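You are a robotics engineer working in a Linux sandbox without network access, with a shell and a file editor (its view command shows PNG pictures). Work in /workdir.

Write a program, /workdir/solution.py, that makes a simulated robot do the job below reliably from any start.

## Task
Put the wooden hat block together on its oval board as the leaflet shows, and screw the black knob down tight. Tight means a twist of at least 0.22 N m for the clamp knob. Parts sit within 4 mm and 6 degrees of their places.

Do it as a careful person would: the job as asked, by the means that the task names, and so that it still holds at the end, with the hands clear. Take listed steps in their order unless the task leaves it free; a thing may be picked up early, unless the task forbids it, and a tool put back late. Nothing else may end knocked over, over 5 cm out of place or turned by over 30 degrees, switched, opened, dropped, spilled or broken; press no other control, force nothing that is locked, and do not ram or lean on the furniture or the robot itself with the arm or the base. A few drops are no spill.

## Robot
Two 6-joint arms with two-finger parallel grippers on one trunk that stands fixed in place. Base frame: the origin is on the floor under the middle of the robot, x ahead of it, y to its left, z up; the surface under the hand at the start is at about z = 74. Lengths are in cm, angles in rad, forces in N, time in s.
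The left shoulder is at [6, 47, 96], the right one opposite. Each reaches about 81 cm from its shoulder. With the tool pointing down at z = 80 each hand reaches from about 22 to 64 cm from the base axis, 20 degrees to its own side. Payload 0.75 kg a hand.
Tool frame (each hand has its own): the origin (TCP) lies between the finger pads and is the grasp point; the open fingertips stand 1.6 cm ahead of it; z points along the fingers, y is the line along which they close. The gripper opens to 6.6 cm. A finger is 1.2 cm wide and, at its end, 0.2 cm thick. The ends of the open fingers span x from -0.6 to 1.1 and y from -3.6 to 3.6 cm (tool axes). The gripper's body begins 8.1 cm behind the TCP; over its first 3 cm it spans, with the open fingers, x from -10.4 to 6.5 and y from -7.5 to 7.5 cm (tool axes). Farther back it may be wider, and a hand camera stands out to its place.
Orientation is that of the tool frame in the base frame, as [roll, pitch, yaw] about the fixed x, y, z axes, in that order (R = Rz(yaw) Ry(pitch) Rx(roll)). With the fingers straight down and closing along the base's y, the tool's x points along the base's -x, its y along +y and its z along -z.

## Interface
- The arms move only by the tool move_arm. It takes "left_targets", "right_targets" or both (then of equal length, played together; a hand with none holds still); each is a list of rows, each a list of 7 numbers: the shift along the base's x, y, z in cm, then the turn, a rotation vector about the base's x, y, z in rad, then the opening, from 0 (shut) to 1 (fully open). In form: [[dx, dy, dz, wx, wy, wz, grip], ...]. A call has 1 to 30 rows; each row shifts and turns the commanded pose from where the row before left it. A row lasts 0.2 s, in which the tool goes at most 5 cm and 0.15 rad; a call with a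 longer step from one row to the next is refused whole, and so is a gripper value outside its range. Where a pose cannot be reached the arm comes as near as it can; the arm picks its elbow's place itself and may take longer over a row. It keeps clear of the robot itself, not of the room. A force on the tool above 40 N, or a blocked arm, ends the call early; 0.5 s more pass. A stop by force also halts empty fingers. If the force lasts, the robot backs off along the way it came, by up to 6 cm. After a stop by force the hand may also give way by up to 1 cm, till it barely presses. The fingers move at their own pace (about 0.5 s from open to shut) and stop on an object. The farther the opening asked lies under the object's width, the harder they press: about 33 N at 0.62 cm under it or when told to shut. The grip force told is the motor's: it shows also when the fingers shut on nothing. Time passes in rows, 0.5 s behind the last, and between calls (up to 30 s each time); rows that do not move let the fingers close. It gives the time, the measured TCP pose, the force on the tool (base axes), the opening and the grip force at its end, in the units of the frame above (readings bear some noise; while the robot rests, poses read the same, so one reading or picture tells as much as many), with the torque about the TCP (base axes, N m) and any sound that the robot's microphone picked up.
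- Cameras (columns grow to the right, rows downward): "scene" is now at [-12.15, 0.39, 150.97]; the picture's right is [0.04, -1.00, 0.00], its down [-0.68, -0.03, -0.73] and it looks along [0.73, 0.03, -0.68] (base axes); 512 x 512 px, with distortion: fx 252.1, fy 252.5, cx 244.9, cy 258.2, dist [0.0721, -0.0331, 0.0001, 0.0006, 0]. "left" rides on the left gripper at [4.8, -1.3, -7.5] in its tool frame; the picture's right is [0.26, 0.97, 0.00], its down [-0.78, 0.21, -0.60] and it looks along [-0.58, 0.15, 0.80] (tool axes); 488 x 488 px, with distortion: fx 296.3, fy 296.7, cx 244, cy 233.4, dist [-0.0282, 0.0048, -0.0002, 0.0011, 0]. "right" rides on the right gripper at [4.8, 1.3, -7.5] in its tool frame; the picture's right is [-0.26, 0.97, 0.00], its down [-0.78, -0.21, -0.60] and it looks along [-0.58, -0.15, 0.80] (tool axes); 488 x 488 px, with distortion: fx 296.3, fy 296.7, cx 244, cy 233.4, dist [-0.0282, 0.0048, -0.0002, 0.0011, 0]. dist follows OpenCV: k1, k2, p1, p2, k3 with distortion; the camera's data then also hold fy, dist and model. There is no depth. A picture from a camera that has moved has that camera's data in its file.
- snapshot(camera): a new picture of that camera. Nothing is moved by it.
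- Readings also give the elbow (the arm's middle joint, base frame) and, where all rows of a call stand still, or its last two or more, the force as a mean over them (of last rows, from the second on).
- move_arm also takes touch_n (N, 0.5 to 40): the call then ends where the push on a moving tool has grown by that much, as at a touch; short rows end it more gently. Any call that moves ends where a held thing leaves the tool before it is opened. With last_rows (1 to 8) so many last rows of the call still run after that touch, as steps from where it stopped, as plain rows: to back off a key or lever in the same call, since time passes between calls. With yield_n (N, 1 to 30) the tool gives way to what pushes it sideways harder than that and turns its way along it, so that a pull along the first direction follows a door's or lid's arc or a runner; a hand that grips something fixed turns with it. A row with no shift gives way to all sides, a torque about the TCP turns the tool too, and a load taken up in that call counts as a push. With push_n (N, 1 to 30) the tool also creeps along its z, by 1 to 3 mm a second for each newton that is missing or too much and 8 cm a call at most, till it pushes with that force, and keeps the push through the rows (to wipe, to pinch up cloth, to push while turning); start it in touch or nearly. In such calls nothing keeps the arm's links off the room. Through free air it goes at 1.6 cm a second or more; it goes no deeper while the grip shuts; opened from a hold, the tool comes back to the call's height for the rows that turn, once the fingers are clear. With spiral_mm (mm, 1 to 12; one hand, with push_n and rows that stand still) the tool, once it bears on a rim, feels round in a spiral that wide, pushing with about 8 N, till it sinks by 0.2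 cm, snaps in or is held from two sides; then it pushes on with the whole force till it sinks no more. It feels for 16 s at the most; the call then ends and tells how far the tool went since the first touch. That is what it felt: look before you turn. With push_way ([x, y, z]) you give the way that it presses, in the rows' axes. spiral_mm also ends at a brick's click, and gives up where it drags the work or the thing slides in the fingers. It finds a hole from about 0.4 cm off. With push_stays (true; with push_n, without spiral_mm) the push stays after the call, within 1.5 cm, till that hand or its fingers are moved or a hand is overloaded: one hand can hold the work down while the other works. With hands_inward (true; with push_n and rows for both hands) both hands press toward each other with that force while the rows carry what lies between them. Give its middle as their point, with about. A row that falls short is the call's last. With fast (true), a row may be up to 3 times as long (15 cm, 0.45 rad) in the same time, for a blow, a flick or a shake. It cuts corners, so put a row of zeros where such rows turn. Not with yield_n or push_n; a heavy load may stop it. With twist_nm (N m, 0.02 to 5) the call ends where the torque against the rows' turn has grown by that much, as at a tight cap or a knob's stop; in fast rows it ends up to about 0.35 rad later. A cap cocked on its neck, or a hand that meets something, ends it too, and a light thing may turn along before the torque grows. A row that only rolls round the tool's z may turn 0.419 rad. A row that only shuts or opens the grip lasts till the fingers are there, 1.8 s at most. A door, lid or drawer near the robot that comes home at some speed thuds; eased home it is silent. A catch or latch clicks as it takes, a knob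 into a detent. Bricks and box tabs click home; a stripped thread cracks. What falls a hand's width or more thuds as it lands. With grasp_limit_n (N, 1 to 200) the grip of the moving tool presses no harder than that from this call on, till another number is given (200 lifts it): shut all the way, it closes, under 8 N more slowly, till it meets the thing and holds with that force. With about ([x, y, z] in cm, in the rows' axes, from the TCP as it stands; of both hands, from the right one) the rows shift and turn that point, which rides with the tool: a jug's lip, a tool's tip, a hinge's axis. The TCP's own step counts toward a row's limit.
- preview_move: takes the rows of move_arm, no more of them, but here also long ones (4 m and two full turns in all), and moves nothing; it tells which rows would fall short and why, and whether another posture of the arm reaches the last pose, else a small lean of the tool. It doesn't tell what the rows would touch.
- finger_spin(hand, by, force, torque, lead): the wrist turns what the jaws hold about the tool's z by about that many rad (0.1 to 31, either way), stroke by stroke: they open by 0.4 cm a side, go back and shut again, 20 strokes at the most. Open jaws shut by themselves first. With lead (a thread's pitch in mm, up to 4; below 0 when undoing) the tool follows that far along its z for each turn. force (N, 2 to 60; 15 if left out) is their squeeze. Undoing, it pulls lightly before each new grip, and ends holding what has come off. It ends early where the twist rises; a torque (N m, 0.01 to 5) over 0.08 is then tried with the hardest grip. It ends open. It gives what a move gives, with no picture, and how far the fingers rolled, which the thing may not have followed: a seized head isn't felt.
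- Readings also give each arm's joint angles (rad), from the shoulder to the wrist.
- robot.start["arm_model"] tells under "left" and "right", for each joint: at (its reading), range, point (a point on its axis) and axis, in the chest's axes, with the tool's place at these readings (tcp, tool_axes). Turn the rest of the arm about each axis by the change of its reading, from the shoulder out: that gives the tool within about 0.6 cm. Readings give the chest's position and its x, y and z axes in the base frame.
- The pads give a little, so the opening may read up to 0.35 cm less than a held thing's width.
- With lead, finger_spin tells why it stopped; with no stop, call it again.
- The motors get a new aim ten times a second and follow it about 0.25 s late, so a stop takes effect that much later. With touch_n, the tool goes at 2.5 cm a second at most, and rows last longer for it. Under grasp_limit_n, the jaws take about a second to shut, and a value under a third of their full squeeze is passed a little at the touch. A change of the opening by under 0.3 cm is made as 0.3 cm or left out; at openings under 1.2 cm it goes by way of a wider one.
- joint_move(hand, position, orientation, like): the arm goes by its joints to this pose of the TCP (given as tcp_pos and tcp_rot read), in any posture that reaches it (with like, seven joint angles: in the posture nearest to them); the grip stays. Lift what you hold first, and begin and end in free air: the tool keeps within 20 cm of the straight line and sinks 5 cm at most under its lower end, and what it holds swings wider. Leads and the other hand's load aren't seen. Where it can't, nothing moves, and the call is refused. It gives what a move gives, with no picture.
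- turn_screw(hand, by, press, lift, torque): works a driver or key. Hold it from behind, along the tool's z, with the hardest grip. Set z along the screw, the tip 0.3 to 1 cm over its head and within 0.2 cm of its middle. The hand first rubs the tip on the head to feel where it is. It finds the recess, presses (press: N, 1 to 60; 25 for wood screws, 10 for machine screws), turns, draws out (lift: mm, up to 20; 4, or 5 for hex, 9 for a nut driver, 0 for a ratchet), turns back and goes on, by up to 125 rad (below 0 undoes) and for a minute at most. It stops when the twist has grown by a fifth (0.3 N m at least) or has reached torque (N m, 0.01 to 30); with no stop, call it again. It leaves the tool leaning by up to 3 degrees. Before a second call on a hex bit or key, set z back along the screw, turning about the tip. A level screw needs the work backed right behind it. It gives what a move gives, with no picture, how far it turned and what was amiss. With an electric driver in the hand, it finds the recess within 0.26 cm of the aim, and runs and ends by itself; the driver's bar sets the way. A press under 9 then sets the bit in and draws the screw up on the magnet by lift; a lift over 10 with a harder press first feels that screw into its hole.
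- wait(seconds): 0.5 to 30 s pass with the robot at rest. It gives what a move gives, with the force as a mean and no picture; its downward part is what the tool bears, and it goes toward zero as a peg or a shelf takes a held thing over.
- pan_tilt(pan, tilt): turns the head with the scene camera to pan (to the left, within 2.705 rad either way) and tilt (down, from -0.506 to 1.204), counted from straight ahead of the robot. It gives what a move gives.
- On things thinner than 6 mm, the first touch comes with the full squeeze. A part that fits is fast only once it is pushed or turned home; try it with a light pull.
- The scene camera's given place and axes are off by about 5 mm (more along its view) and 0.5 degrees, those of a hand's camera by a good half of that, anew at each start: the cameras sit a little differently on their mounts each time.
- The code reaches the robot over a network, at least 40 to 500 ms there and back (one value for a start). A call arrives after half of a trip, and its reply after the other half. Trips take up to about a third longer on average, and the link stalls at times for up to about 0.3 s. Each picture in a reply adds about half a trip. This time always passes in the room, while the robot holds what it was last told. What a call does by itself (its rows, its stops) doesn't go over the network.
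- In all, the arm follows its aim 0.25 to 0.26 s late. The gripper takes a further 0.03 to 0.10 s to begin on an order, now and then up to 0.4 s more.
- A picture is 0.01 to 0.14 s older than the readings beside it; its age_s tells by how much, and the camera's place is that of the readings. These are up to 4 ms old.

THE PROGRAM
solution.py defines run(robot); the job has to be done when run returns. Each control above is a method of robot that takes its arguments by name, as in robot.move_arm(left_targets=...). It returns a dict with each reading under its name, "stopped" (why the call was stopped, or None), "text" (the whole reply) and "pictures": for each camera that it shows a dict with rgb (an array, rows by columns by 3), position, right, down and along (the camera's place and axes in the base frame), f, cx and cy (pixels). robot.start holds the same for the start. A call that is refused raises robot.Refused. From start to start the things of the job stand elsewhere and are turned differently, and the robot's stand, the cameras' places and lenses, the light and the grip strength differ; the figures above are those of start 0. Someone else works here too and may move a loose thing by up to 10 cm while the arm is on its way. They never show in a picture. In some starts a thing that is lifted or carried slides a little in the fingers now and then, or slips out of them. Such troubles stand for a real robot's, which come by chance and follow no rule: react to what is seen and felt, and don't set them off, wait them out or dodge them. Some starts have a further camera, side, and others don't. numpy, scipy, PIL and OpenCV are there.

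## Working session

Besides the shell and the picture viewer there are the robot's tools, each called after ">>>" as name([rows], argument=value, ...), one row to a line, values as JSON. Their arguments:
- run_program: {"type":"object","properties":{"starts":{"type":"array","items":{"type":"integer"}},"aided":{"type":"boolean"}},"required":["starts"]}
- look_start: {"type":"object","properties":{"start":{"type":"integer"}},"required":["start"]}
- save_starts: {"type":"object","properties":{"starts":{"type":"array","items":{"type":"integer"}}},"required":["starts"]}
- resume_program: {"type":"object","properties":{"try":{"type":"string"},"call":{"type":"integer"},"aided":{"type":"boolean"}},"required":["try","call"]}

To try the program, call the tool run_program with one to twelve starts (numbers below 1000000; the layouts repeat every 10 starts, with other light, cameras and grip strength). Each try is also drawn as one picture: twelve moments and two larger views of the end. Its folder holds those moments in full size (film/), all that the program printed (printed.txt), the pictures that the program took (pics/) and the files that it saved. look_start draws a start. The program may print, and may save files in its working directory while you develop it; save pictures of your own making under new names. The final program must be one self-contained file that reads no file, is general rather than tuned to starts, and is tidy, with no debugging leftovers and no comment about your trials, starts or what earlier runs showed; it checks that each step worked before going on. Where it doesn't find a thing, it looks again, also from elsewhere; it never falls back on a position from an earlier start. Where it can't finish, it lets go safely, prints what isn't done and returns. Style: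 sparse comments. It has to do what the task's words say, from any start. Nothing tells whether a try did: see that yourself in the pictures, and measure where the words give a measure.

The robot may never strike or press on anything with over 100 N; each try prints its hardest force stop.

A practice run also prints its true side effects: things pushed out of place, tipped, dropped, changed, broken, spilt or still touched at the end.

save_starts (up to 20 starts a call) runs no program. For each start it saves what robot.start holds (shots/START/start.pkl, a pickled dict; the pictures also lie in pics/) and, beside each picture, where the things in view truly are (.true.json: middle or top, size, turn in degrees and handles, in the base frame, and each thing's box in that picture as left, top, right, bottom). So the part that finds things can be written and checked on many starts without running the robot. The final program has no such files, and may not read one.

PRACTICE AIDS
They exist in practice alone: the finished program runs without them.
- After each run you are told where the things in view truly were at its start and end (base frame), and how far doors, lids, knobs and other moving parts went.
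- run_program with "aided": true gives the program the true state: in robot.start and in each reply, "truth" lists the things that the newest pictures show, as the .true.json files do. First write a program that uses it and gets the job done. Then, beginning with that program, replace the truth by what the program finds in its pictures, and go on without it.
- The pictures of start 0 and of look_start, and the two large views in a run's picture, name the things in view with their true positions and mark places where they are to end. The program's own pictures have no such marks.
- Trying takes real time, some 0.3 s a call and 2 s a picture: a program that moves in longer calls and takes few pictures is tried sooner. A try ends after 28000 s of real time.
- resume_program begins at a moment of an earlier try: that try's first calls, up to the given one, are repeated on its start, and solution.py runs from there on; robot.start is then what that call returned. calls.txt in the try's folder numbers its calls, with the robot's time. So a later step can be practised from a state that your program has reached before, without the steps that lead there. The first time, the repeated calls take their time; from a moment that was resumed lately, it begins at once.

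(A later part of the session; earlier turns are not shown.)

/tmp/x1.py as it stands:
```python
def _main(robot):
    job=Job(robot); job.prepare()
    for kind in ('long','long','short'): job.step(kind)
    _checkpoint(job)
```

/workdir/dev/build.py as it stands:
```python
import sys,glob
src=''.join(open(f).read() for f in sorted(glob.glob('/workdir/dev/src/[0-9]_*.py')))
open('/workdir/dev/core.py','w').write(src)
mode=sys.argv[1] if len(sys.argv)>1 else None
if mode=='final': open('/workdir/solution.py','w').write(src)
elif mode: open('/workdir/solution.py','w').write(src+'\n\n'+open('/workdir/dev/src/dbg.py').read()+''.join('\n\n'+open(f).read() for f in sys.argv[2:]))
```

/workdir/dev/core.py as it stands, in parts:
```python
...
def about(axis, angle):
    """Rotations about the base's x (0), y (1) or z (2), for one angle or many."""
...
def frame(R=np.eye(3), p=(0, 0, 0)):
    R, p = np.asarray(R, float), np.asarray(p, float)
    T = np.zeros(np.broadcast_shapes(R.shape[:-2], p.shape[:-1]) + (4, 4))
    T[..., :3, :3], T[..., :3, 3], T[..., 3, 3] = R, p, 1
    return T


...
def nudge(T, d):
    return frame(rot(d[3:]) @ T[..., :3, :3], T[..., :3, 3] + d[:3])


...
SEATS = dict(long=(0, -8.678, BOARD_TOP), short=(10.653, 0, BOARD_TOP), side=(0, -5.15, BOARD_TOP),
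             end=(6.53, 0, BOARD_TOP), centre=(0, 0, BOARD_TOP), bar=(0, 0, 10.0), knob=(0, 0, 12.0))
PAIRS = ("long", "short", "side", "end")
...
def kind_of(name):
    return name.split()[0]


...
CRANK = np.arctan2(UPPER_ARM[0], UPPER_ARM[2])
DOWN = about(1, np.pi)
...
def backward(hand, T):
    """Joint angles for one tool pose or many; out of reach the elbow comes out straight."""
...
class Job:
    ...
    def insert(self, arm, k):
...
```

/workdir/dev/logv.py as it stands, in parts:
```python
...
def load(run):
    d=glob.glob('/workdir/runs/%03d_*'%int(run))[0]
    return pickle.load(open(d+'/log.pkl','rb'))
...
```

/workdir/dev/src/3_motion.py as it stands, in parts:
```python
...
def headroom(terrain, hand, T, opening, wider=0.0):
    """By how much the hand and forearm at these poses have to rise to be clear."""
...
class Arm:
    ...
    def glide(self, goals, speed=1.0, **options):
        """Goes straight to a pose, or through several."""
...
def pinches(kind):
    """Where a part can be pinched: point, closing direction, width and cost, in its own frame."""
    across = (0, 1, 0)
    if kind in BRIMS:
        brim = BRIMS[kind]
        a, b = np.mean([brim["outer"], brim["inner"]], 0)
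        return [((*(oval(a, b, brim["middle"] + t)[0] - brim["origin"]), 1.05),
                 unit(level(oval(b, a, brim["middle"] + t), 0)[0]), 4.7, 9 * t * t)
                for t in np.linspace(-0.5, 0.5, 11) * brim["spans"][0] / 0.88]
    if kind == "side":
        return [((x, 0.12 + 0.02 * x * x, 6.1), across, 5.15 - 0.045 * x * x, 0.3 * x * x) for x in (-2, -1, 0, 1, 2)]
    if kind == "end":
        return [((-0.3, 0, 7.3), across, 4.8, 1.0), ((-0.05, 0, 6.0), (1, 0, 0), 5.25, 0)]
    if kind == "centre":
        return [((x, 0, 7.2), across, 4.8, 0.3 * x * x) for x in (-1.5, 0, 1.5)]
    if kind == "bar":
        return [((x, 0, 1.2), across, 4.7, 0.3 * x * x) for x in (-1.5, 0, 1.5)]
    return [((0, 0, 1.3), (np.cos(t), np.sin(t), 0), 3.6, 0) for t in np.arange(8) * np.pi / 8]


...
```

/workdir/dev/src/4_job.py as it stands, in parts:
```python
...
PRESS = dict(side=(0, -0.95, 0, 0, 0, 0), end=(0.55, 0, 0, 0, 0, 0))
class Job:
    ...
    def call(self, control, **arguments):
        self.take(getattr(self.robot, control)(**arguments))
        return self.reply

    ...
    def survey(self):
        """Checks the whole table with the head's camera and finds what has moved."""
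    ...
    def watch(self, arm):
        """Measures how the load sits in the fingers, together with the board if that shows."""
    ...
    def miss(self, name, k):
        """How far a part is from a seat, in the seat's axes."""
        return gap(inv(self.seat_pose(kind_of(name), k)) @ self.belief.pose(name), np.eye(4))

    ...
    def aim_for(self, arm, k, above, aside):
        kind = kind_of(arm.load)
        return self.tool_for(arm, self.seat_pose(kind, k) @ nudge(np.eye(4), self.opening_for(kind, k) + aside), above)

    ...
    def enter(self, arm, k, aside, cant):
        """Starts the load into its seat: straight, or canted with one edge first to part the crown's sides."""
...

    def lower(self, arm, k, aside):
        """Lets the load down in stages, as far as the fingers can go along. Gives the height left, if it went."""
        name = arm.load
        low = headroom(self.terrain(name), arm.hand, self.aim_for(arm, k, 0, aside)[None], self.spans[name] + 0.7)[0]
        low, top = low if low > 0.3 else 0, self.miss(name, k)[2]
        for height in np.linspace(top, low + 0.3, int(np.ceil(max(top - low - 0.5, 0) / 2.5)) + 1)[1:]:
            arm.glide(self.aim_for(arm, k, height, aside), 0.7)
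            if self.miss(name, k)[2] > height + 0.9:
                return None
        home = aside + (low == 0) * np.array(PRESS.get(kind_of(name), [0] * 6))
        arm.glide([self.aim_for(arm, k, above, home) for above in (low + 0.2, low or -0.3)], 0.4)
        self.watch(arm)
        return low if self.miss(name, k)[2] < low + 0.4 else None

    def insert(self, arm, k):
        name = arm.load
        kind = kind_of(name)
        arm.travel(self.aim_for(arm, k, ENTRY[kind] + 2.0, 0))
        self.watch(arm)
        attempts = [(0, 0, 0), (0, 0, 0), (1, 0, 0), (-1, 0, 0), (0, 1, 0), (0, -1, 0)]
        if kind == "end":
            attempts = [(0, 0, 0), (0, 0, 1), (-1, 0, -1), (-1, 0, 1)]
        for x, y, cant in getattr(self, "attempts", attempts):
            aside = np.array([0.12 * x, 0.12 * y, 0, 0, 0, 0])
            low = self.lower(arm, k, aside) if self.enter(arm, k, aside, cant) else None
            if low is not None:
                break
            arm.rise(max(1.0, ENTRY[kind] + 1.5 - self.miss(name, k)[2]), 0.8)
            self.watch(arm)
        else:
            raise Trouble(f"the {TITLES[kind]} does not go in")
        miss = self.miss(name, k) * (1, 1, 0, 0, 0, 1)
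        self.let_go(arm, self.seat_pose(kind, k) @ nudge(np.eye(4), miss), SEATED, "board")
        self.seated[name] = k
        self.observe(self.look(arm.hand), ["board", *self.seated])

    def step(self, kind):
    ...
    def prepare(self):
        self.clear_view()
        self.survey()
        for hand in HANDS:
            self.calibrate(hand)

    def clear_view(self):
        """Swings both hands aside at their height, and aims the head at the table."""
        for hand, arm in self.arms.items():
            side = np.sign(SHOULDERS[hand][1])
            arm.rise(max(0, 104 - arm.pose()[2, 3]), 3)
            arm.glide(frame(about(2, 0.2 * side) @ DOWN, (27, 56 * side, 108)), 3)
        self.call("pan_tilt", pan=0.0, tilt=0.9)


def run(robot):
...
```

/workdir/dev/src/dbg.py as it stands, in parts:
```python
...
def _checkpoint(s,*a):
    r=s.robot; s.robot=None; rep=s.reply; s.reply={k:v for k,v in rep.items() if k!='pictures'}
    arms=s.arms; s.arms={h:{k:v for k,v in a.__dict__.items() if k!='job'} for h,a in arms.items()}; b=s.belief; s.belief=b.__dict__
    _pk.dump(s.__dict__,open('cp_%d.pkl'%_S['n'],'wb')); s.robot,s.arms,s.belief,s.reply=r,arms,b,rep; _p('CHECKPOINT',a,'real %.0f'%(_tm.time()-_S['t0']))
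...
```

>>> resume_program(try="019_start1", call=256, aided=true)

```text
start 1: the program ran to its end; ended at 596 s after 17 calls; force stops 0; side effects: hb end0 is still touched; picture: runs/020_start1/film.png
truly, at the start (base frame, cm): block board middle [45.5, 0.0, 80.8], turned -90.0 degrees; long brim piece middle [31.7, 31.0, 75.1], turned -87.0 degrees; long brim piece middle [31.3, -34.4, 75.1], turned -94.0 degrees; short brim piece middle [42.6, 27.8, 75.1], turned -170.0 degrees; short brim piece middle [43.4, -26.9, 75.1], turned -155.0 degrees; crown side piece middle [60.8, 36.3, 78.6], turned -85.0 degrees; crown side piece middle [73.2, -27.6, 78.6], turned 7.0 degrees; crown end piece middle [64.4, 10.4, 78.2], turned -104.0 degrees; crown end piece middle [57.5, -21.4, 78.2], turned -68.0 degrees; centre block middle [58.1, -32.6, 78.2], turned 152.0 degrees; dark crease bar middle [56.6, 21.3, 75.0], turned 2.0 degrees; clamp knob middle [50.8, 35.7, 75.0], turned -86.0 degrees
truly, at the end (base frame, cm): block board middle [45.5, 0.0, 80.8], turned -90.0 degrees; long brim piece middle [36.8, 0.0, 76.9], turned -90.0 degrees; long brim piece middle [54.3, 0.0, 76.9], turned 90.0 degrees; short brim piece middle [45.4, 10.7, 76.9], turned 90.0 degrees; short brim piece middle [45.4, -10.7, 76.9], turned -90.0 degrees; crown side piece middle [40.5, 0.0, 80.4], turned -90.0 degrees; crown side piece middle [50.8, -0.2, 80.4], turned 88.0 degrees; crown end piece middle [45.0, 5.6, 88.2], turned 91.0 degrees; crown end piece middle [57.5, -21.4, 78.2], turned -68.0 degrees; centre block middle [58.1, -32.6, 78.2], turned 152.0 degrees; dark crease bar middle [56.6, 21.3, 75.0], turned 2.0 degrees; clamp knob middle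 [50.8, 35.7, 75.0], turned -86.0 degrees; leaflet middle [79.4, 0.0, 87.3], turned -89.0 degrees
ght at [-0.3  0.   7.3] lean -35 
 258  560.0   plan end 1 1 1.25 right at [-0.  0.  6.] lean -5 
 258  560.0   plan end 2 0 2.74 left at [-0.  0.  6.] lean -5 
 258  560.0   plan end 2 1 5.23 left at [-0.3  0.   7.3] lean 35 
 258  560.0   plan end 2 0 2.74 left at [-0.  0.  6.] lean -5 
 260  564.9   inspect end 2 (43.7 22.4 74.0 60)
 260  564.9   plan end 2 0 2.74 left at [-0.  0.  6.] lean -5 
 262  570.9   settle 1 (0.08 0.04 0.44 | -0.6 -0.3 -0.4) lag [ -5.  -5. -11.   7.  -2. -19.]
 263  570.9   observe left  end2:0.99/142 
 264  574.1   glide (0.10 0.02 0.12 | 0.1 0.1 0.1) F [0.8, -0.6, 2.3]
 265  575.7   grip 0.00 -> 5.10 20.9
 266  577.5   glide (-0.15 0.10 -0.28 | 0.5 0.7 0.2) F [0.3, -0.8, -5.4]
 266  577.5   rise (-0.15 0.10 -0.27 | 0.5 0.7 0.2) lag [ -5.  -5. -11.   7.  -2. -19.]
 267  577.5   observe left  end2:0.98/169 board:0.88/47 short1:1.00/20 
 267  577.5   held end 2 w 5.10 in hand (-0.04 -0.00 -0.01 | 0.3 -0.0 0.1) slack (-0.00 -0.01 0.06 | 0.0 0.0 -0.0) miss 
 269  581.8   observe left  end2:0.96/167 board:0.88/37 short1:0.89/34 short2:0.86/11 side2:0.91/43 side1:1.00/33 
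 269  581.8   held end 2 w 5.10 in hand (0.00 0.01 0.01 | -0.0 0.0 -0.1) slack (0.03 -0.06 -0.01 | 0.0 0.1 0.0) miss (-0.54 0.28 10.69 | 0.3 -0.6 0.3)
 271  589.4   settle 2 (-0.03 -0.04 0.00 | -0.1 -0.1 0.2) lag [ -5. -10.  -8.   7.   2. -16.]
 272  589.4   observe left  end2:0.96/169 board:0.92/32 short1:0.83/26 side2:0.96/54 side1:1.00/42 
 272  589.4   held end 2 w 5.10 in hand (-0.00 0.00 -0.01 | 0.0 -0.0 0.0) slack (0.05 -0.05 -0.00 | 0.0 0.2 0.0) miss (-0.31 -0.42 10.28 | -8.0 -0.0 0.1)
Traceback (most recent call last):
  File "solution.py", line 1575, in run
    try: _main(_Rec(robot))
  File "solution.py", line 1587, in _main
    job.step('end')
  File "solution.py", line 1476, in step
    self.insert(arm, k)
  File "solution.py", line 1459, in insert
    low = self.lower(arm, k, aside) if self.enter(arm, k, aside, cant) else None
  File "solution.py", line 1431, in enter
    arm.glide([self.aim_for(arm, k, *way) for way in ways[1:]], 0.35)
  File "solution.py", line 1558, in <lambda>
    _wrap(Arm,'glide',lambda s,r,goal,*a,**k:_p('  glide',_f(gap(s.pose(),goal)),'F',s.job.reply[s.hand+'_force']))
  File "solution.py", line 64, in gap
    return np.r_[A[:3, 3] - B[:3, 3], Rotation.from_matrix(A[:3, :3] @ B[:3, :3].T).as_rotvec()]
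TypeError: list indices must be integers or slices, not tuple

 273  595.4 END real 561 cpu 3
```

```bash
cd /workdir; sed -i "s/_p('  glide',_f(gap(s.pose(),goal))/_p('  glide',_f(gap(s.pose(),np.reshape(goal,(-1,4,4))[-1]))/" dev/src/dbg.py; python dev/build.py dbg /tmp/xr.py
```

```text
(no output)
```

>>> resume_program(try="019_start1", call=256, aided=true)

```text
start 1: the program ran to its end; ended at 674 s after 61 calls; force stops 0; side effects: hb end1 is still touched; picture: runs/021_start1/film.png
truly, at the start (base frame, cm): block board middle [45.5, 0.0, 80.8], turned -90.0 degrees; long brim piece middle [31.7, 31.0, 75.1], turned -87.0 degrees; long brim piece middle [31.3, -34.4, 75.1], turned -94.0 degrees; short brim piece middle [42.6, 27.8, 75.1], turned -170.0 degrees; short brim piece middle [43.4, -26.9, 75.1], turned -155.0 degrees; crown side piece middle [60.8, 36.3, 78.6], turned -85.0 degrees; crown side piece middle [73.2, -27.6, 78.6], turned 7.0 degrees; crown end piece middle [64.4, 10.4, 78.2], turned -104.0 degrees; crown end piece middle [57.5, -21.4, 78.2], turned -68.0 degrees; centre block middle [58.1, -32.6, 78.2], turned 152.0 degrees; dark crease bar middle [56.6, 21.3, 75.0], turned 2.0 degrees; clamp knob middle [50.8, 35.7, 75.0], turned -86.0 degrees
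truly, at the end (base frame, cm): block board middle [45.5, 0.0, 80.8], turned -90.0 degrees; long brim piece middle [36.7, 0.0, 76.9], turned -90.0 degrees; long brim piece middle [54.3, 0.1, 76.9], turned 90.0 degrees; short brim piece middle [45.4, 10.7, 76.9], turned 90.0 degrees; short brim piece middle [45.5, -10.7, 76.9], turned -90.0 degrees; crown side piece middle [40.4, 0.0, 80.4], turned -91.0 degrees; crown side piece middle [50.8, 0.2, 80.4], turned 91.0 degrees; crown end piece middle [43.7, 22.4, 78.2], turned 60.0 degrees; crown end piece middle [45.3, -6.4, 90.5], turned -90.0 degrees; centre block middle [58.1, -32.6, 78.2], turned 152.0 degrees; dark crease bar middle [56.6, 21.3, 75.0], turned 2.0 degrees; clamp knob middle [50.8, 35.7, 75.0], turned -86.0 degrees; leaflet middle [79.4, 0.0, 87.3], turned -89.0 degrees
) miss (-0.19 0.88 10.28 | 17.1 -1.1 -0.0)
 301  649.3   settle 4 (-0.13 -0.16 -0.30 | -0.3 -0.3 0.1) lag [  5.  -2. -58.  -4.  31.  10.]
 302  649.3   observe right end1:0.96/180 board:0.92/37 short1:0.65/8 short2:0.98/34 side2:0.85/38 side1:1.00/59 
 302  649.3   held end 1 w 5.10 in hand (-0.01 -0.00 0.01 | 0.1 -0.1 0.1) slack (0.02 -0.01 -0.10 | -0.2 0.3 0.1) miss (-0.02 0.02 9.90 | 0.2 -0.4 0.3)
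 304  654.3   settle 2 (-0.06 0.03 0.28 | -0.1 -0.1 -0.0) lag [  5.  -2. -58.  -4.  31.  10.]
 305  654.3   observe right end1:0.95/181 board:0.94/37 short1:0.41/10 short2:0.94/35 side2:0.91/41 side1:1.00/61 
 305  654.3   held end 1 w 5.10 in hand (-0.00 0.00 -0.00 | -0.0 -0.0 0.0) slack (0.02 -0.00 -0.09 | -0.1 0.3 0.1) miss (-0.27 0.05 10.53 | 0.0 -0.0 0.2)
 306  657.9   glide (0.04 0.22 0.49 | 0.4 -0.2 -0.4) F [11.1, 12.1, -0.2]
 307  657.9   observe right end1:0.95/161 board:0.91/33 short1:0.53/8 short2:0.91/39 side2:0.85/29 side1:1.00/68 
 307  657.9   held end 1 w 5.10 in hand (-0.01 -0.01 0.00 | 0.1 -0.1 -0.0) slack (0.02 0.00 -0.12 | -0.2 0.3 0.0) miss (-0.50 0.16 8.45 | 0.3 0.2 -0.4)
 308  660.5   glide (-0.03 0.23 0.55 | 0.4 -0.3 -0.4) F [7.7, 7.5, -0.2]
 309  662.5   glide (0.06 0.30 0.55 | 0.3 -0.2 -0.3) F [-2.5, -1.8, -0.1]
 310  664.5   glide (0.08 0.26 0.43 | 0.1 0.0 -0.3) F [-1.9, -3.2, 0.9]
 311  666.6   glide (0.11 0.26 0.47 | 0.3 -0.2 -0.3) F [2.1, 2.3, 1.2]
 312  666.6   observe right end1:0.96/134 board:0.87/20 short2:1.00/59 side2:0.84/45 side1:1.00/95 
 312  666.6   held end 1 w 5.10 in hand (-0.02 -0.01 0.00 | 0.1 -0.2 0.1) slack (-0.00 0.01 -0.05 | -0.3 0.4 0.0) miss (-0.56 0.21 1.93 | 0.1 0.0 -0.3)
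 316  673.8   glide (-0.08 -0.03 -0.09 | -0.1 0.2 -0.1) F [3.8, 4.1, -3.9]
 316  673.8   rise (-0.08 -0.02 -0.12 | -0.3 0.5 -0.1) lag [  5.  -2. -58.  -4.  31.  10.]
 317  673.8   observe right end1:0.96/183 board:0.89/41 short1:0.77/10 short2:0.91/34 side2:0.89/37 side1:1.00/56 
 317  673.8   held end 1 w 5.10 in hand (0.00 0.01 0.00 | -0.1 -0.1 -0.0) slack (0.02 0.01 -0.11 | -0.1 0.3 0.1) miss (-0.13 -0.22 10.55 | -0.1 0.0 -0.0)
Traceback (most recent call last):
  File "solution.py", line 1575, in run
    try: _main(_Rec(robot))
  File "solution.py", line 1587, in _main
    job.step('end')
  File "solution.py", line 1476, in step
    self.insert(arm, k)
  File "solution.py", line 1465, in insert
    raise Trouble(f"the {TITLES[kind]} does not go in")
<run_path>.Trouble: the crown end piece does not go in

 317  673.8 END real 173 cpu 7
```

```bash
cd /workdir; grep -v "observe\|plan\|survey" runs/021_start1/printed.txt | cut -c1-200 | sed 's/slack ([^)]*)//' | head -90
```

```text
 256    0.0 CHECKPOINT ('end',) real 1
 260  566.3   inspect end 1 (57.7 -21.5 74.0 -68)
 262  572.2   settle 1 (0.03 0.02 0.25 | 0.7 -0.5 -0.1) lag [  1. -24.  -0.  -1. -13.   9.]
 264  575.1   glide (0.22 0.16 0.35 | 0.9 -0.6 -0.0) F [1.1, 0.1, 1.9]
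 265  576.7   grip 0.00 -> 5.10 21.4
 267  579.4   glide (-0.13 -0.07 -0.40 | 0.0 0.3 0.0) F [-0.3, 0.2, -4.3]
 267  579.4   rise (-0.13 -0.06 -0.40 | 0.0 0.3 0.0) lag [  1. -24.  -0.  -1. -13.   9.]
 268  579.4   held end 1 w 5.10 in hand (0.02 -0.11 -0.01 | 0.6 0.1 -0.2)  miss 
 272  585.3   held end 1 w 5.10 in hand (0.01 0.00 -0.00 | -0.0 0.2 0.0)  miss (-0.38 -0.16 11.08 | -0.1 0.5 -0.2)
 276  597.2   settle 4 (-0.25 -0.07 0.91 | 0.6 -0.4 0.3) lag [  4.   3. -60.  -3.  30.  11.]
 277  597.2   held end 1 w 5.10 in hand (0.01 0.01 0.00 | -0.1 0.1 0.2)  miss (-0.24 -0.72 11.12 | -7.6 0.7 -0.1)
 278  601.2   settle 1 (-0.03 0.05 0.03 | -0.0 -0.1 -0.1) lag [  4.   3. -60.  -3.  30.  11.]
 279  601.2   held end 1 w 5.10 in hand (-0.00 0.00 0.00 | -0.0 -0.0 0.1)  miss (-0.27 -0.55 10.21 | -7.8 -0.0 -0.4)
 286  612.8   glide (1.14 -0.36 1.18 | 0.8 -1.2 -1.0) F [10.0, 9.3, 5.3]
 287  612.8   held end 1 w 5.10 in hand (1.46 0.19 -0.43 | -1.9 13.8 -0.6)  miss (-0.26 -0.15 8.74 | -12.8 2.6 -0.5)
 288  616.3   glide (-0.01 0.20 0.98 | 0.5 -0.4 -0.2) F [-5.9, -5.7, -3.4]
 288  616.3   rise (0.00 0.21 0.96 | 0.5 -0.3 -0.3) lag [  4.   3. -60.  -3.  30.  11.]
 289  616.3   held end 1 w 5.10 in hand (0.01 0.01 -0.01 | -0.1 0.1 -0.1)  miss (-0.53 -0.14 11.70 | -12.3 3.3 -0.6)
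 292  627.6   settle 3 (-0.01 0.02 0.11 | 0.0 0.0 0.0) lag [  4.  -7. -27.  -3.  18.   4.]
 293  627.6   held end 1 w 5.10 in hand (-0.00 -0.00 -0.01 | 0.0 -0.0 0.2)  miss (-0.25 0.43 10.42 | 7.8 -0.2 -0.4)
 294  633.6   glide (-0.79 0.42 1.04 | -0.1 -0.4 0.8) F [-11.7, -10.2, 10.3]
 295  633.6   held end 1 w 5.10 in hand (-1.80 -0.00 0.29 | 0.3 -17.0 1.2)  miss (-0.69 0.94 8.73 | 17.1 -0.3 0.2)
 296  637.1   glide (-0.08 -0.37 -0.42 | -0.8 0.6 -0.3) F [-0.1, 1.5, -5.4]
 296  637.1   rise (-0.08 -0.36 -0.42 | -0.9 0.7 -0.3) lag [  4.  -7. -27.  -3.  18.   4.]
 297  637.1   held end 1 w 5.10 in hand (-0.08 0.01 0.00 | -0.0 -0.7 0.1)  miss (-0.19 0.88 10.28 | 17.1 -1.1 -0.0)
 301  649.3   settle 4 (-0.13 -0.16 -0.30 | -0.3 -0.3 0.1) lag [  5.  -2. -58.  -4.  31.  10.]
 302  649.3   held end 1 w 5.10 in hand (-0.01 -0.00 0.01 | 0.1 -0.1 0.1)  miss (-0.02 0.02 9.90 | 0.2 -0.4 0.3)
 304  654.3   settle 2 (-0.06 0.03 0.28 | -0.1 -0.1 -0.0) lag [  5.  -2. -58.  -4.  31.  10.]
 305  654.3   held end 1 w 5.10 in hand (-0.00 0.00 -0.00 | -0.0 -0.0 0.0)  miss (-0.27 0.05 10.53 | 0.0 -0.0 0.2)
 306  657.9   glide (0.04 0.22 0.49 | 0.4 -0.2 -0.4) F [11.1, 12.1, -0.2]
 307  657.9   held end 1 w 5.10 in hand (-0.01 -0.01 0.00 | 0.1 -0.1 -0.0)  miss (-0.50 0.16 8.45 | 0.3 0.2 -0.4)
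 308  660.5   glide (-0.03 0.23 0.55 | 0.4 -0.3 -0.4) F [7.7, 7.5, -0.2]
 309  662.5   glide (0.06 0.30 0.55 | 0.3 -0.2 -0.3) F [-2.5, -1.8, -0.1]
 310  664.5   glide (0.08 0.26 0.43 | 0.1 0.0 -0.3) F [-1.9, -3.2, 0.9]
 311  666.6   glide (0.11 0.26 0.47 | 0.3 -0.2 -0.3) F [2.1, 2.3, 1.2]
 312  666.6   held end 1 w 5.10 in hand (-0.02 -0.01 0.00 | 0.1 -0.2 0.1)  miss (-0.56 0.21 1.93 | 0.1 0.0 -0.3)
 316  673.8   glide (-0.08 -0.03 -0.09 | -0.1 0.2 -0.1) F [3.8, 4.1, -3.9]
 316  673.8   rise (-0.08 -0.02 -0.12 | -0.3 0.5 -0.1) lag [  5.  -2. -58.  -4.  31.  10.]
 317  673.8   held end 1 w 5.10 in hand (0.00 0.01 0.00 | -0.1 -0.1 -0.0)  miss (-0.13 -0.22 10.55 | -0.1 0.0 -0.0)
Traceback (most recent call last):
  File "solution.py", line 1575, in run
    try: _main(_Rec(robot))
  File "solution.py", line 1587, in _main
    job.step('end')
  File "solution.py", line 1476, in step
    self.insert(arm, k)
  File "solution.py", line 1465, in insert
    raise Trouble(f"the {TITLES[kind]} does not go in")
<run_path>.Trouble: the crown end piece does not go in

 317  673.8 END real 173 cpu 7
```

```bash
cd /workdir; cat > /tmp/a.py <<'E'
import sys; sys.path.insert(0,'/workdir/dev')
from logv import *
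import core
L=load(21); base=L['base']
job=pickle.load(open('runs/019_start1/cp_256.pkl','rb')); cmd=job['arms']['right']['command']
for n in range(257,318):
    c,k,r=L['log'][n-base]
    if c=='move_arm' and 'right_targets' in k:
        rows=np.array(k['right_targets']); bends=[]
        for row in rows: cmd=nudge(cmd,row[:6]); bends.append(backward('right',cmd)[2]-CRANK)
        T=frame(Rotation.from_euler('xyz',r['right_tcp_rot']).as_matrix(),r['right_tcp_pos'])
        print(n,len(rows),'minbend %.2f'%min(bends),'cmd',backward('right',cmd)[[1,2,4]].round(3),'q-cmd',((backward('right',T)-backward('right',cmd))*1000).round(),'t',r['time_s'],[l[:90] for l in r['text'].split('\n') if 'short' in l or 'joints allow' in l][:1])
E
python /tmp/a.py | cut -c1-230
```

```text
259 15 minbend 0.95 cmd [0.628 1.145 1.234] q-cmd [-6. -3. 25.  3. -5. -7.] t 566.3 ["right joints allow a turn about the tool's z of: [2.793, -3.142]"]
261 4 minbend 0.74 cmd [0.827 0.933 1.247] q-cmd [  0.  -7.  34.   2. -10.   1.] t 568.8 ["right joints allow a turn about the tool's z of: [2.967, -3.142]"]
262 13 minbend 0.70 cmd [0.833 0.95  1.223] q-cmd [ -7.  -2.  13.   5.   1. -14.] t 572.2 ["right joints allow a turn about the tool's z of: [2.967, -3.142]"]
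264 8 minbend 0.76 cmd [0.874 0.995 1.136] q-cmd [ -7.   4.  -2.   9.   6. -14.] t 575.1 ["right joints allow a turn about the tool's z of: [2.967, -3.142]"]
265 3 minbend 0.80 cmd [0.874 0.995 1.136] q-cmd [ -6.   4.  -0.   7.   6. -12.] t 576.7 ["right joints allow a turn about the tool's z of: [2.967, -3.142]"]
266 2 minbend 0.78 cmd [0.826 0.979 1.161] q-cmd [ -6.  37.  20.   2.  -2. -10.] t 578.0 ["right joints allow a turn about the tool's z of: [2.967, -3.142]"]
267 3 minbend 0.77 cmd [0.811 0.964 1.19 ] q-cmd [ -5.  39.  13.   2.   3. -10.] t 579.4 ["right joints allow a turn about the tool's z of: [2.967, -3.142]"]
269 2 minbend 0.79 cmd [0.766 0.995 1.214] q-cmd [ -2.  35.   7.   8.  -4. -13.] t 581.3 ["right joints allow a turn about the tool's z of: [2.793, -3.142]"]
270 2 minbend 0.77 cmd [0.724 0.971 1.275] q-cmd [ -0.  42.  14.   8.  -6. -20.] t 582.5 ["right joints allow a turn about the tool's z of: [2.618, -3.316]"]
271 10 minbend 0.54 cmd [0.772 0.739 1.504] q-cmd [ -2.  -8.  42.   5. -18.  -8.] t 585.3 ["right joints allow a turn about the tool's z of: [2.094, -3.84]"]
273 13 minbend 0.19 cmd [0.949 0.441 1.718] q-cmd [ -8.  -7.  39.   0. -16. -12.] t 589.3 ["right joints allow a turn about the tool's z of: [2.094, -3.84]"]
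274 13 minbend 0.16 cmd [0.963 0.407 1.744] q-cmd [ -7.  15.  36.  -4. -16. -12.] t 592.7 ["right joints allow a turn about the tool's z of: [2.094, -3.84]"]
275 2 minbend 0.18 cmd [0.888 0.373 1.782] q-cmd [ -4. -13. 114.  10. -57.  -7.] t 594.0 ["right joints allow a turn about the tool's z of: [2.269, -3.84]"]
276 12 minbend 0.16 cmd [0.949 0.402 1.75 ] q-cmd [ -7. -22.  71.   1. -28. -15.] t 597.2 ["right joints allow a turn about the tool's z of: [2.094, -3.84]"]
278 13 minbend 0.11 cmd [0.986 0.36  1.772] q-cmd [ -5. -16.  57.  -2. -26. -11.] t 601.2 ["right joints allow a turn about the tool's z of: [2.094, -3.84]"]
280 14 minbend 0.13 cmd [1.03 0.33 1.76] q-cmd [ -3. -38.  96.   1. -45. -10.] t 605.4 ["right joints allow a turn about the tool's z of: [2.269, -3.84]"]
281 2 minbend 0.18 cmd [0.956 0.433 1.692] q-cmd [-11.   9.  47.   4. -17. -12.] t 606.6 ["right joints allow a turn about the tool's z of: [2.269, -3.84]"]
282 2 minbend 0.29 cmd [0.91  0.527 1.628] q-cmd [-13.  14.  34.   2. -14. -18.] t 607.8 ["right joints allow a turn about the tool's z of: [2.269, -3.84]"]
283 2 minbend 0.37 cmd [0.871 0.607 1.571] q-cmd [-15.  18.  22.   1.  -8. -16.] t 609.0 ["right joints allow a turn about the tool's z of: [2.094, -3.84]"]
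284 2 minbend 0.45 cmd [0.834 0.682 1.515] q-cmd [-18.  22.   8.   2.   1. -16.] t 610.2 ["right joints allow a turn about the tool's z of: [2.094, -3.84]"]
285 2 minbend 0.52 cmd [0.799 0.754 1.458] q-cmd [-21.  22.   4.   0.   1. -15.] t 611.4 ["right joints allow a turn about the tool's z of: [2.094, -3.84]"]
286 3 minbend 0.59 cmd [0.776 0.805 1.417] q-cmd [-24.  11.  19.   0. -11. -14.] t 612.8 ["right joints allow a turn about the tool's z of: [2.094, -3.84]"]
288 5 minbend 0.51 cmd [0.773 0.703 1.499] q-cmd [ -5.   9.  32.   6. -12.  -4.] t 616.3 ["right joints allow a turn about the tool's z of: [2.094, -3.84]"]
290 15 minbend 0.69 cmd [0.591 1.165 1.114] q-cmd [ -9.  -6.  24.   4. -15.  -6.] t 620.8 ["right joints allow a turn about the tool's z of: [1.92, -4.189]"]
291 13 minbend 0.94 cmd [0.583 1.19  1.106] q-cmd [ -7.  -6.  21.   6. -13.  -7.] t 624.2 ["right joints allow a turn about the tool's z of: [1.92, -4.189]"]
292 13 minbend 0.95 cmd [0.581 1.198 1.102] q-cmd [ -8.  -4.  15.   9.  -8. -10.] t 627.6 ["right joints allow a turn about the tool's z of: [1.92, -4.189]"]
294 23 minbend 0.91 cmd [0.665 1.104 1.158] q-cmd [ 17. -24.  27.  -4.  -1.  -3.] t 633.6 ["right joints allow a turn about the tool's z of: [1.92, -4.014]"]
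296 5 minbend 0.86 cmd [0.607 1.06  1.231] q-cmd [ -4.  24.  34.   1. -10.  -3.] t 637.1 ["right joints allow a turn about the tool's z of: [1.92, -4.014]"]
298 15 minbend 0.35 cmd [0.872 0.598 1.625] q-cmd [ -8. -10.  36.   2. -17.  -7.] t 641.4 ["right joints allow a turn about the tool's z of: [2.269, -3.84]"]
299 13 minbend 0.34 cmd [0.875 0.588 1.627] q-cmd [ -9.  -8.  41.   6. -21. -17.] t 644.9 ["right joints allow a turn about the tool's z of: [2.269, -3.84]"]
300 2 minbend 0.36 cmd [0.813 0.553 1.664] q-cmd [-10.  25.  44.   7. -18.  -5.] t 646.1 ["right joints allow a turn about the tool's z of: [2.269, -3.84]"]
301 12 minbend 0.34 cmd [0.874 0.582 1.632] q-cmd [ -8. -12.  57.  -0. -28. -13.] t 649.3 ["right joints allow a turn about the tool's z of: [2.094, -3.84]"]
303 2 minbend 0.32 cmd [0.824 0.52  1.683] q-cmd [-12. -16. 110.   8. -46.  -4.] t 651.1 ["right joints allow a turn about the tool's z of: [2.269, -3.84]"]
304 12 minbend 0.30 cmd [0.885 0.549 1.651] q-cmd [ -6.  -7.  37.  -2. -12. -12.] t 654.3 ["right joints allow a turn about the tool's z of: [2.094, -3.84]"]
306 11 minbend 0.36 cmd [0.851 0.641 1.569] q-cmd [ -7.  21.  26.   4. -11.  -7.] t 657.9 ["right joints allow a turn about the tool's z of: [2.094, -3.84]"]
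308 6 minbend 0.45 cmd [0.858 0.697 1.511] q-cmd [ -4.   8.  38.   2. -17.  -5.] t 660.5 ["right joints allow a turn about the tool's z of: [2.094, -3.84]"]
309 6 minbend 0.51 cmd [0.891 0.75  1.447] q-cmd [-4. -4. 22.  2. -6. -6.] t 662.5 ["right joints allow a turn about the tool's z of: [2.094, -3.84]"]
310 6 minbend 0.56 cmd [0.909 0.79  1.389] q-cmd [-5. -1. 20.  2. -3. -8.] t 664.5 ["right joints allow a turn about the tool's z of: [2.094, -3.84]"]
311 6 minbend 0.59 cmd [0.913 0.794 1.383] q-cmd [ -5.  -6.  28.   2. -11.  -8.] t 666.6 ["right joints allow a turn about the tool's z of: [2.094, -3.84]"]
313 2 minbend 0.55 cmd [0.878 0.747 1.433] q-cmd [-4. 28. 28.  1. -3. -5.] t 668.4 ["right joints allow a turn about the tool's z of: [2.094, -3.84]"]
314 2 minbend 0.53 cmd [0.863 0.724 1.47 ] q-cmd [-5. 23. 39.  1. -9. -4.] t 669.8 ["right joints allow a turn about the tool's z of: [2.094, -3.84]"]
315 2 minbend 0.50 cmd [0.852 0.699 1.507] q-cmd [ -6.  23.  42.   2. -12.  -5.] t 671.0 ["right joints allow a turn about the tool's z of: [2.094, -3.84]"]
316 10 minbend 0.37 cmd [0.841 0.569 1.65 ] q-cmd [ -7.  19.  51.   3. -23.  -7.] t 673.8 ["right joints allow a turn about the tool's z of: [2.094, -3.84]"]
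```

```bash
cd /workdir; python - <<'E'
p='dev/src/4_job.py'; s=open(p).read()
a=s.index("    def lower(self"); b=s.index("    def insert(self")
s=s[:a]+'''    def lower(self, arm, k, aside):
        """Lets the load down in stages, as far as the fingers can go along. Gives whether it went."""
        name, terrain = arm.load, self.terrain(arm.load)
        home = aside + np.array(PRESS.get(kind_of(name), [0] * 6))
        low, lower = (headroom(terrain, arm.hand, self.aim_for(arm, k, 0, way)[None], self.spans[name] + gape)[0]
                      for way, gape in ((aside, 0), (home, 0.7)))
        low, top = max(low, 0.5), self.miss(name, k)[2]
        for height in np.linspace(top, low, int(np.ceil(max(top - low - 0.3, 0) / 2.5)) + 1)[1:]:
            arm.glide(self.aim_for(arm, k, height, aside), 0.7)
            if self.miss(name, k)[2] > height + 1.1:
                return False
        if low < 1.5:
            arm.glide([self.aim_for(arm, k, above, home) for above in (low, lower if lower > 0.3 else -0.3)], 0.4)
        self.watch(arm)
        return self.miss(name, k)[2] < max(low, lower) + (0.8 if kind_of(name) in ("end", "centre") else 0)

'''+s[b:]
s=s.replace("""            low = self.lower(arm, k, aside) if self.enter(arm, k, aside, cant) else None
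            if low is not None:
                break
""","""            if self.enter(arm, k, aside, cant) and self.lower(arm, k, aside):
                break
""")
s=s.replace("attempts = [(0, 0, 0), (0, 0, 1), (-1, 0, -1), (-1, 0, 1)]","attempts = [(0, 0, 0), (0, 0, 0), (0, 0, 1), (0, 0, -1), (0, 0, 0)]")
s=s.replace("""            arm.glide(frame(about(2, 0.2 * side) @ DOWN, (27, 56 * side, 108)), 3)
""","""            arm.glide(frame(about(2, 0.2 * side) @ DOWN, (27, 56 * side, 108)), 3)
            self.call("joint_move", hand=hand, position=arm.command[:3, 3].tolist(), like=self.reply[hand + "_joint angles"],
                      orientation=Rotation.from_matrix(arm.command[:3, :3]).as_euler("xyz").tolist())
""")
open(p,'w').write(s)
p='dev/src/3_motion.py'; s=open(p).read()
s=s.replace("((-0.05, 0, 6.0), (1, 0, 0), 5.25, 0)","((-0.05, 0, 6.3), (1, 0, 0), 5.25, 0)")
open(p,'w').write(s)
open('/tmp/x1.py','w').write('''
def _main(robot):
    job = Job(robot)
    job.prepare()
    for kind in list(SEATS)[:-1]:
        while sum(kind_of(name) == kind for name in job.seated) < (2 if kind in PAIRS else 1):
            job.step(kind)
    job.survey()
    _checkpoint(job)
''')
E
cat > dev/pr.sh <<'E'
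#!/bin/bash
# pr.sh RUN [from_call] [to_call]
f=$(ls -d /workdir/runs/$(printf %03d $1)_*)/printed.txt
awk -v a=${2:-0} -v b=${3:-99999} '{if ($1+0>0) n=$1+0; if (n>=a && n<=b) print}' $f | grep -v "observe\|  plan\|survey\|  rise" | sed 's/slack ([^)]*)//; s/  */ /g' | cut -c1-${4:-170}
E
chmod +x dev/pr.sh; python dev/build.py dbg /tmp/x1.py
```

```text
(no output)
```

>>> run_program(starts=[0,1], aided=true)

```text
start 0: the program ran to its end; ended at 941 s after 433 calls; force stops 0; side effects: none; picture: runs/022_start0/film.png
truly, at the start (base frame, cm): block board middle [46.6, 10.0, 80.8], turned 170.0 degrees; long brim piece middle [31.6, 38.8, 75.1], turned -90.0 degrees; long brim piece middle [31.0, -21.0, 75.1], turned -87.0 degrees; short brim piece middle [43.1, 38.8, 75.1], turned -174.0 degrees; short brim piece middle [41.2, -19.4, 75.1], turned -177.0 degrees; crown side piece middle [62.1, 47.4, 78.6], turned -94.0 degrees; crown side piece middle [51.6, -20.9, 78.6], turned -75.0 degrees; crown end piece middle [53.5, 31.6, 78.2], turned -132.0 degrees; crown end piece middle [62.4, -12.1, 78.2], turned -25.0 degrees; centre block middle [41.4, -41.5, 78.2], turned 80.0 degrees; dark crease bar middle [49.3, 59.5, 75.0], turned -165.0 degrees; clamp knob middle [44.9, 51.2, 75.0], turned 27.0 degrees
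truly, at the end (base frame, cm): block board middle [46.6, 10.0, 80.8], turned 170.0 degrees; long brim piece middle [48.1, 18.6, 76.9], turned 170.0 degrees; long brim piece middle [45.2, 1.3, 76.9], turned -10.0 degrees; short brim piece middle [36.1, 11.8, 76.9], turned 170.0 degrees; short brim piece middle [57.2, 8.1, 76.9], turned -10.0 degrees; crown side piece middle [47.4, 15.1, 80.4], turned 170.0 degrees; crown side piece middle [45.8, 4.8, 80.4], turned -9.0 degrees; crown end piece middle [53.1, 8.7, 80.0], turned -9.0 degrees; crown end piece middle [40.1, 10.9, 80.0], turned 172.0 degrees; centre block middle [46.7, 9.9, 80.0], turned -10.0 degrees; dark crease bar middle [46.6, 10.0, 85.2], turned 171.0 degrees; clamp knob middle [44.9, 51.2, 75.0], turned 27.0 degrees
62 in hand (-0.12 -0.02 0.01 | 0.7 -0.6 0.2) slack (0.01 -0.00 -0.06 | -0.0 0.0 0.0) miss 
 420  917.2   observe left  bar1:0.97/179 long2:1.00/49 long1:1.00/28 side1:1.00/34 side2:1.00/30 
 420  917.2   held bar 1 w 4.62 in hand (0.01 -0.00 -0.01 | 0.0 0.1 0.0) slack (0.01 -0.04 -0.05 | 0.0 0.0 0.0) miss (-0.46 -0.04 5.28 | 0.8 0.8 0.8)
 422  924.4   settle 2 (-0.03 -0.05 -0.04 | 0.2 0.1 0.2) lag [ -1. -14. -16.  -2.   8.   4.]
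 423  924.4   observe left  bar1:0.97/180 long2:1.00/49 long1:1.00/29 side1:0.98/42 side2:1.00/29 
 423  924.4   held bar 1 w 4.62 in hand (-0.01 0.00 0.00 | -0.1 0.1 -0.0) slack (0.01 -0.02 -0.06 | 0.1 0.1 0.0) miss (-0.03 -0.00 4.56 | 0.4 0.3 0.8)
 424  927.5   glide (-0.00 -0.05 -0.00 | 0.2 0.0 0.2) F [1.0, -1.0, 1.7]
 425  927.5   observe left  bar1:0.93/180 long2:1.00/44 long1:1.00/28 side1:1.00/46 side2:1.00/32 
 425  927.5   held bar 1 w 4.62 in hand (0.00 -0.01 0.00 | 0.4 -0.1 -0.1) slack (0.01 -0.05 -0.06 | 0.1 0.1 0.0) miss (0.04 -0.04 2.29 | -0.1 0.1 1.0)
 426  929.8   glide (-0.02 0.05 -0.05 | 0.2 0.1 0.1) F [0.5, -0.5, 2.1]
 427  932.1   glide (0.04 0.01 0.36 | 0.0 -0.1 -0.0) F [3.5, -3.2, 13.5]
 428  932.1   observe left  bar1:0.94/172 board:0.79/19 long2:1.00/24 long1:1.00/11 side1:0.96/60 side2:0.96/54 end1:0.80/7 
 428  932.1   held bar 1 w 4.62 in hand (0.00 -0.03 -0.07 | 1.6 0.4 -0.0) slack (0.02 -0.03 -0.07 | 0.1 0.2 0.0) miss (0.07 0.02 0.12 | -1.5 0.4 0.6)
 429  934.1   grip 6.20 -> 6.21 0.2
 430  936.3   glide (-0.22 0.27 -0.51 | 0.8 0.5 0.1) F [0.7, -0.2, -4.4]
 430  936.3   rise (-0.22 0.26 -0.53 | 0.8 0.6 0.1) lag [ -1. -14. -16.  -2.   8.   4.]
 431  936.3   observe left  board:0.87/14 long2:1.00/51 long1:1.00/25 side1:0.96/69 side2:0.98/58 end1:0.84/28 end2:0.80/9 bar1:0.85/177 
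 431  936.3 SEATED long2(0.03 -0.06 0.01 | 0.0 0.0 0.1) long1(0.08 -0.03 0.02 | 0.0 0.1 0.1) short2(0.04 0.06 0.03 | -0.0 0.0 0.4) short1(0.04 0.04 0.03 | -0.0 -0.0 0.1) side1(0.06 -0.18 0.07 | 0.0 -0.0 0.6) side2(0.29 -0.14 0.03 | 0.0 -0.0 0.8) end1(0.22 0.14 0.00 | -0.0 0.0 1.1) end2(-0.01 0.17 0.01 | -0.0 -0.0 2.1) centre1(0.16 -0.02 -0.02 | -0.0 -0.0 0.1) bar1(0.05 0.06 0.03 | -0.0 0.0 0.3)
 433  941.0   observe scene board:0.81/119 long2:0.95/45 long1:0.83/72 short2:0.99/10 short1:0.89/85 side1:0.96/35 side2:0.92/39 end2:0.78/15 bar1:0.94/40 
 433  941.0 survey leaflet(79.1 9.0 74.0 -92) hat(80.6 52.5 74.0 0) board(46.4 9.5 74.0 170) knob1(44.2 50.4 74.0 1) 
 433  941.0 CHECKPOINT () real 959
 433  941.0 END real 959 cpu 66

start 1: the program ran to its end; ended at 839 s after 382 calls; force stops 0; side effects: none; picture: runs/022_start1/film.png
truly, at the start (base frame, cm): block board middle [45.5, 0.0, 80.8], turned -90.0 degrees; long brim piece middle [31.7, 31.0, 75.1], turned -87.0 degrees; long brim piece middle [31.3, -34.4, 75.1], turned -94.0 degrees; short brim piece middle [42.6, 27.8, 75.1], turned -170.0 degrees; short brim piece middle [43.4, -26.9, 75.1], turned -155.0 degrees; crown side piece middle [60.8, 36.3, 78.6], turned -85.0 degrees; crown side piece middle [73.2, -27.6, 78.6], turned 7.0 degrees; crown end piece middle [64.4, 10.4, 78.2], turned -104.0 degrees; crown end piece middle [57.5, -21.4, 78.2], turned -68.0 degrees; centre block middle [58.1, -32.6, 78.2], turned 152.0 degrees; dark crease bar middle [56.6, 21.3, 75.0], turned 2.0 degrees; clamp knob middle [50.8, 35.7, 75.0], turned -86.0 degrees
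truly, at the end (base frame, cm): block board middle [45.6, 0.0, 80.8], turned -90.0 degrees; long brim piece middle [36.8, 0.1, 76.9], turned -90.0 degrees; long brim piece middle [54.4, 0.1, 76.9], turned 90.0 degrees; short brim piece middle [45.4, 10.7, 76.9], turned 90.0 degrees; short brim piece middle [45.7, -10.7, 76.9], turned -90.0 degrees; crown side piece middle [40.3, 0.0, 80.4], turned -89.0 degrees; crown side piece middle [50.7, 0.1, 80.4], turned 90.0 degrees; crown end piece middle [45.6, 6.6, 80.0], turned 90.0 degrees; crown end piece middle [45.6, -6.6, 80.0], turned -90.0 degrees; centre block middle [45.6, -0.1, 80.0], turned -90.0 degrees; dark crease bar middle [45.5, 0.1, 85.2], turned -90.0 degrees; clamp knob middle [50.8, 35.7, 75.0], turned -86.0 degrees
1:1.00/37 long2:1.00/48 short1:1.00/10 short2:1.00/8 side2:1.00/37 side1:1.00/30 
 370  816.3   held bar 1 w 4.64 in hand (0.05 -0.02 -0.07 | -0.2 0.6 -0.5) slack (-0.02 0.04 -0.06 | -0.1 -0.2 -0.0) miss (0.12 0.09 5.47 | 0.7 0.5 0.3)
 371  820.4   settle 1 (-0.03 0.05 -0.26 | 0.5 0.0 -0.4) lag [ -1. -20. -13.   1.   8.   2.]
 372  820.4   observe left  bar1:0.96/190 long1:1.00/37 long2:1.00/52 short1:1.00/10 short2:1.00/10 side2:0.99/36 side1:1.00/37 
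 372  820.4   held bar 1 w 4.64 in hand (-0.00 -0.00 -0.00 | 0.2 0.1 0.0) slack (-0.02 0.05 -0.06 | -0.1 -0.2 -0.0) miss (0.07 0.04 4.33 | -0.1 -0.4 0.0)
 373  823.6   glide (-0.07 0.11 -0.24 | 0.5 0.3 -0.2) F [1.9, -1.2, 2.0]
 374  823.6   observe left  bar1:0.93/193 long1:1.00/30 long2:1.00/49 short1:1.00/18 side2:0.99/33 side1:1.00/51 
 374  823.6   held bar 1 w 4.64 in hand (0.01 -0.01 -0.01 | 0.5 0.0 0.1) slack (0.00 0.05 -0.09 | -0.2 -0.2 -0.0) miss (0.10 0.04 2.04 | -0.2 -0.5 0.3)
 375  826.1   glide (0.01 0.11 0.07 | 0.1 -0.0 -0.2) F [-0.7, -0.3, 1.7]
 376  828.5   glide (0.04 0.09 0.45 | -0.2 0.1 -0.1) F [-0.8, 1.0, 6.3]
 377  828.5   observe left  bar1:0.89/181 board:0.81/18 long1:1.00/21 long2:1.00/46 short1:1.00/41 side2:0.98/40 side1:0.94/65 end2:1.00/25 
 377  828.5   held bar 1 w 4.64 in hand (0.00 0.01 -0.03 | -0.4 0.7 -0.3) slack (-0.05 0.05 -0.06 | -0.2 -0.3 0.0) miss (0.06 0.05 0.18 | 0.5 1.0 0.6)
 378  830.8   grip 6.20 -> 6.26 0.2
 379  833.0   glide (-0.10 0.30 -0.51 | 0.9 0.4 -0.3) F [2.9, -2.1, -4.3]
 379  833.0   rise (-0.11 0.31 -0.53 | 0.9 0.3 -0.3) lag [ -1. -20. -13.   1.   8.   2.]
 380  833.0   observe left  board:0.68/13 long1:1.00/34 long2:1.00/55 short1:1.00/46 short2:1.00/6 side2:0.98/62 side1:1.00/71 end2:1.00/28 bar1:0.76/213 
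 380  833.0 SEATED long1(0.06 -0.08 -0.01 | 0.0 -0.0 0.2) long2(-0.09 -0.03 -0.01 | -0.0 0.0 0.0) short1(0.03 0.05 0.03 | -0.0 0.0 0.3) short2(0.05 0.08 0.02 | -0.0 -0.0 -0.0) side2(0.10 -0.05 0.08 | -0.0 -0.0 0.0) side1(-0.01 -0.14 0.04 | 0.0 0.0 0.8) end1(0.19 -0.00 0.02 | 0.0 -0.0 -0.1) end2(0.08 -0.07 0.01 | 0.0 -0.0 0.4) centre1(0.07 0.09 -0.00 | -0.0 0.0 0.1) bar1(0.07 0.11 0.02 | 0.0 -0.0 -0.0)
 382  838.4   observe scene board:0.91/117 long1:1.00/16 long2:0.80/80 short1:0.85/46 short2:0.82/52 side2:0.84/35 side1:0.93/36 end1:0.84/18 end2:0.92/13 bar1:0.95/47 
 382  838.4 survey leaflet(80.6 0.0 74.0 -88) hat(80.6 43.5 74.0 0) board(45.7 -0.1 74.0 90) knob1(50.0 35.4 74.0 1) 
 382  838.4 CHECKPOINT () real 900
 382  838.4 END real 900 cpu 57
```

```bash
cd /workdir; ls runs | tail -3
```

```text
021_start1
022_start0
022_start1
```

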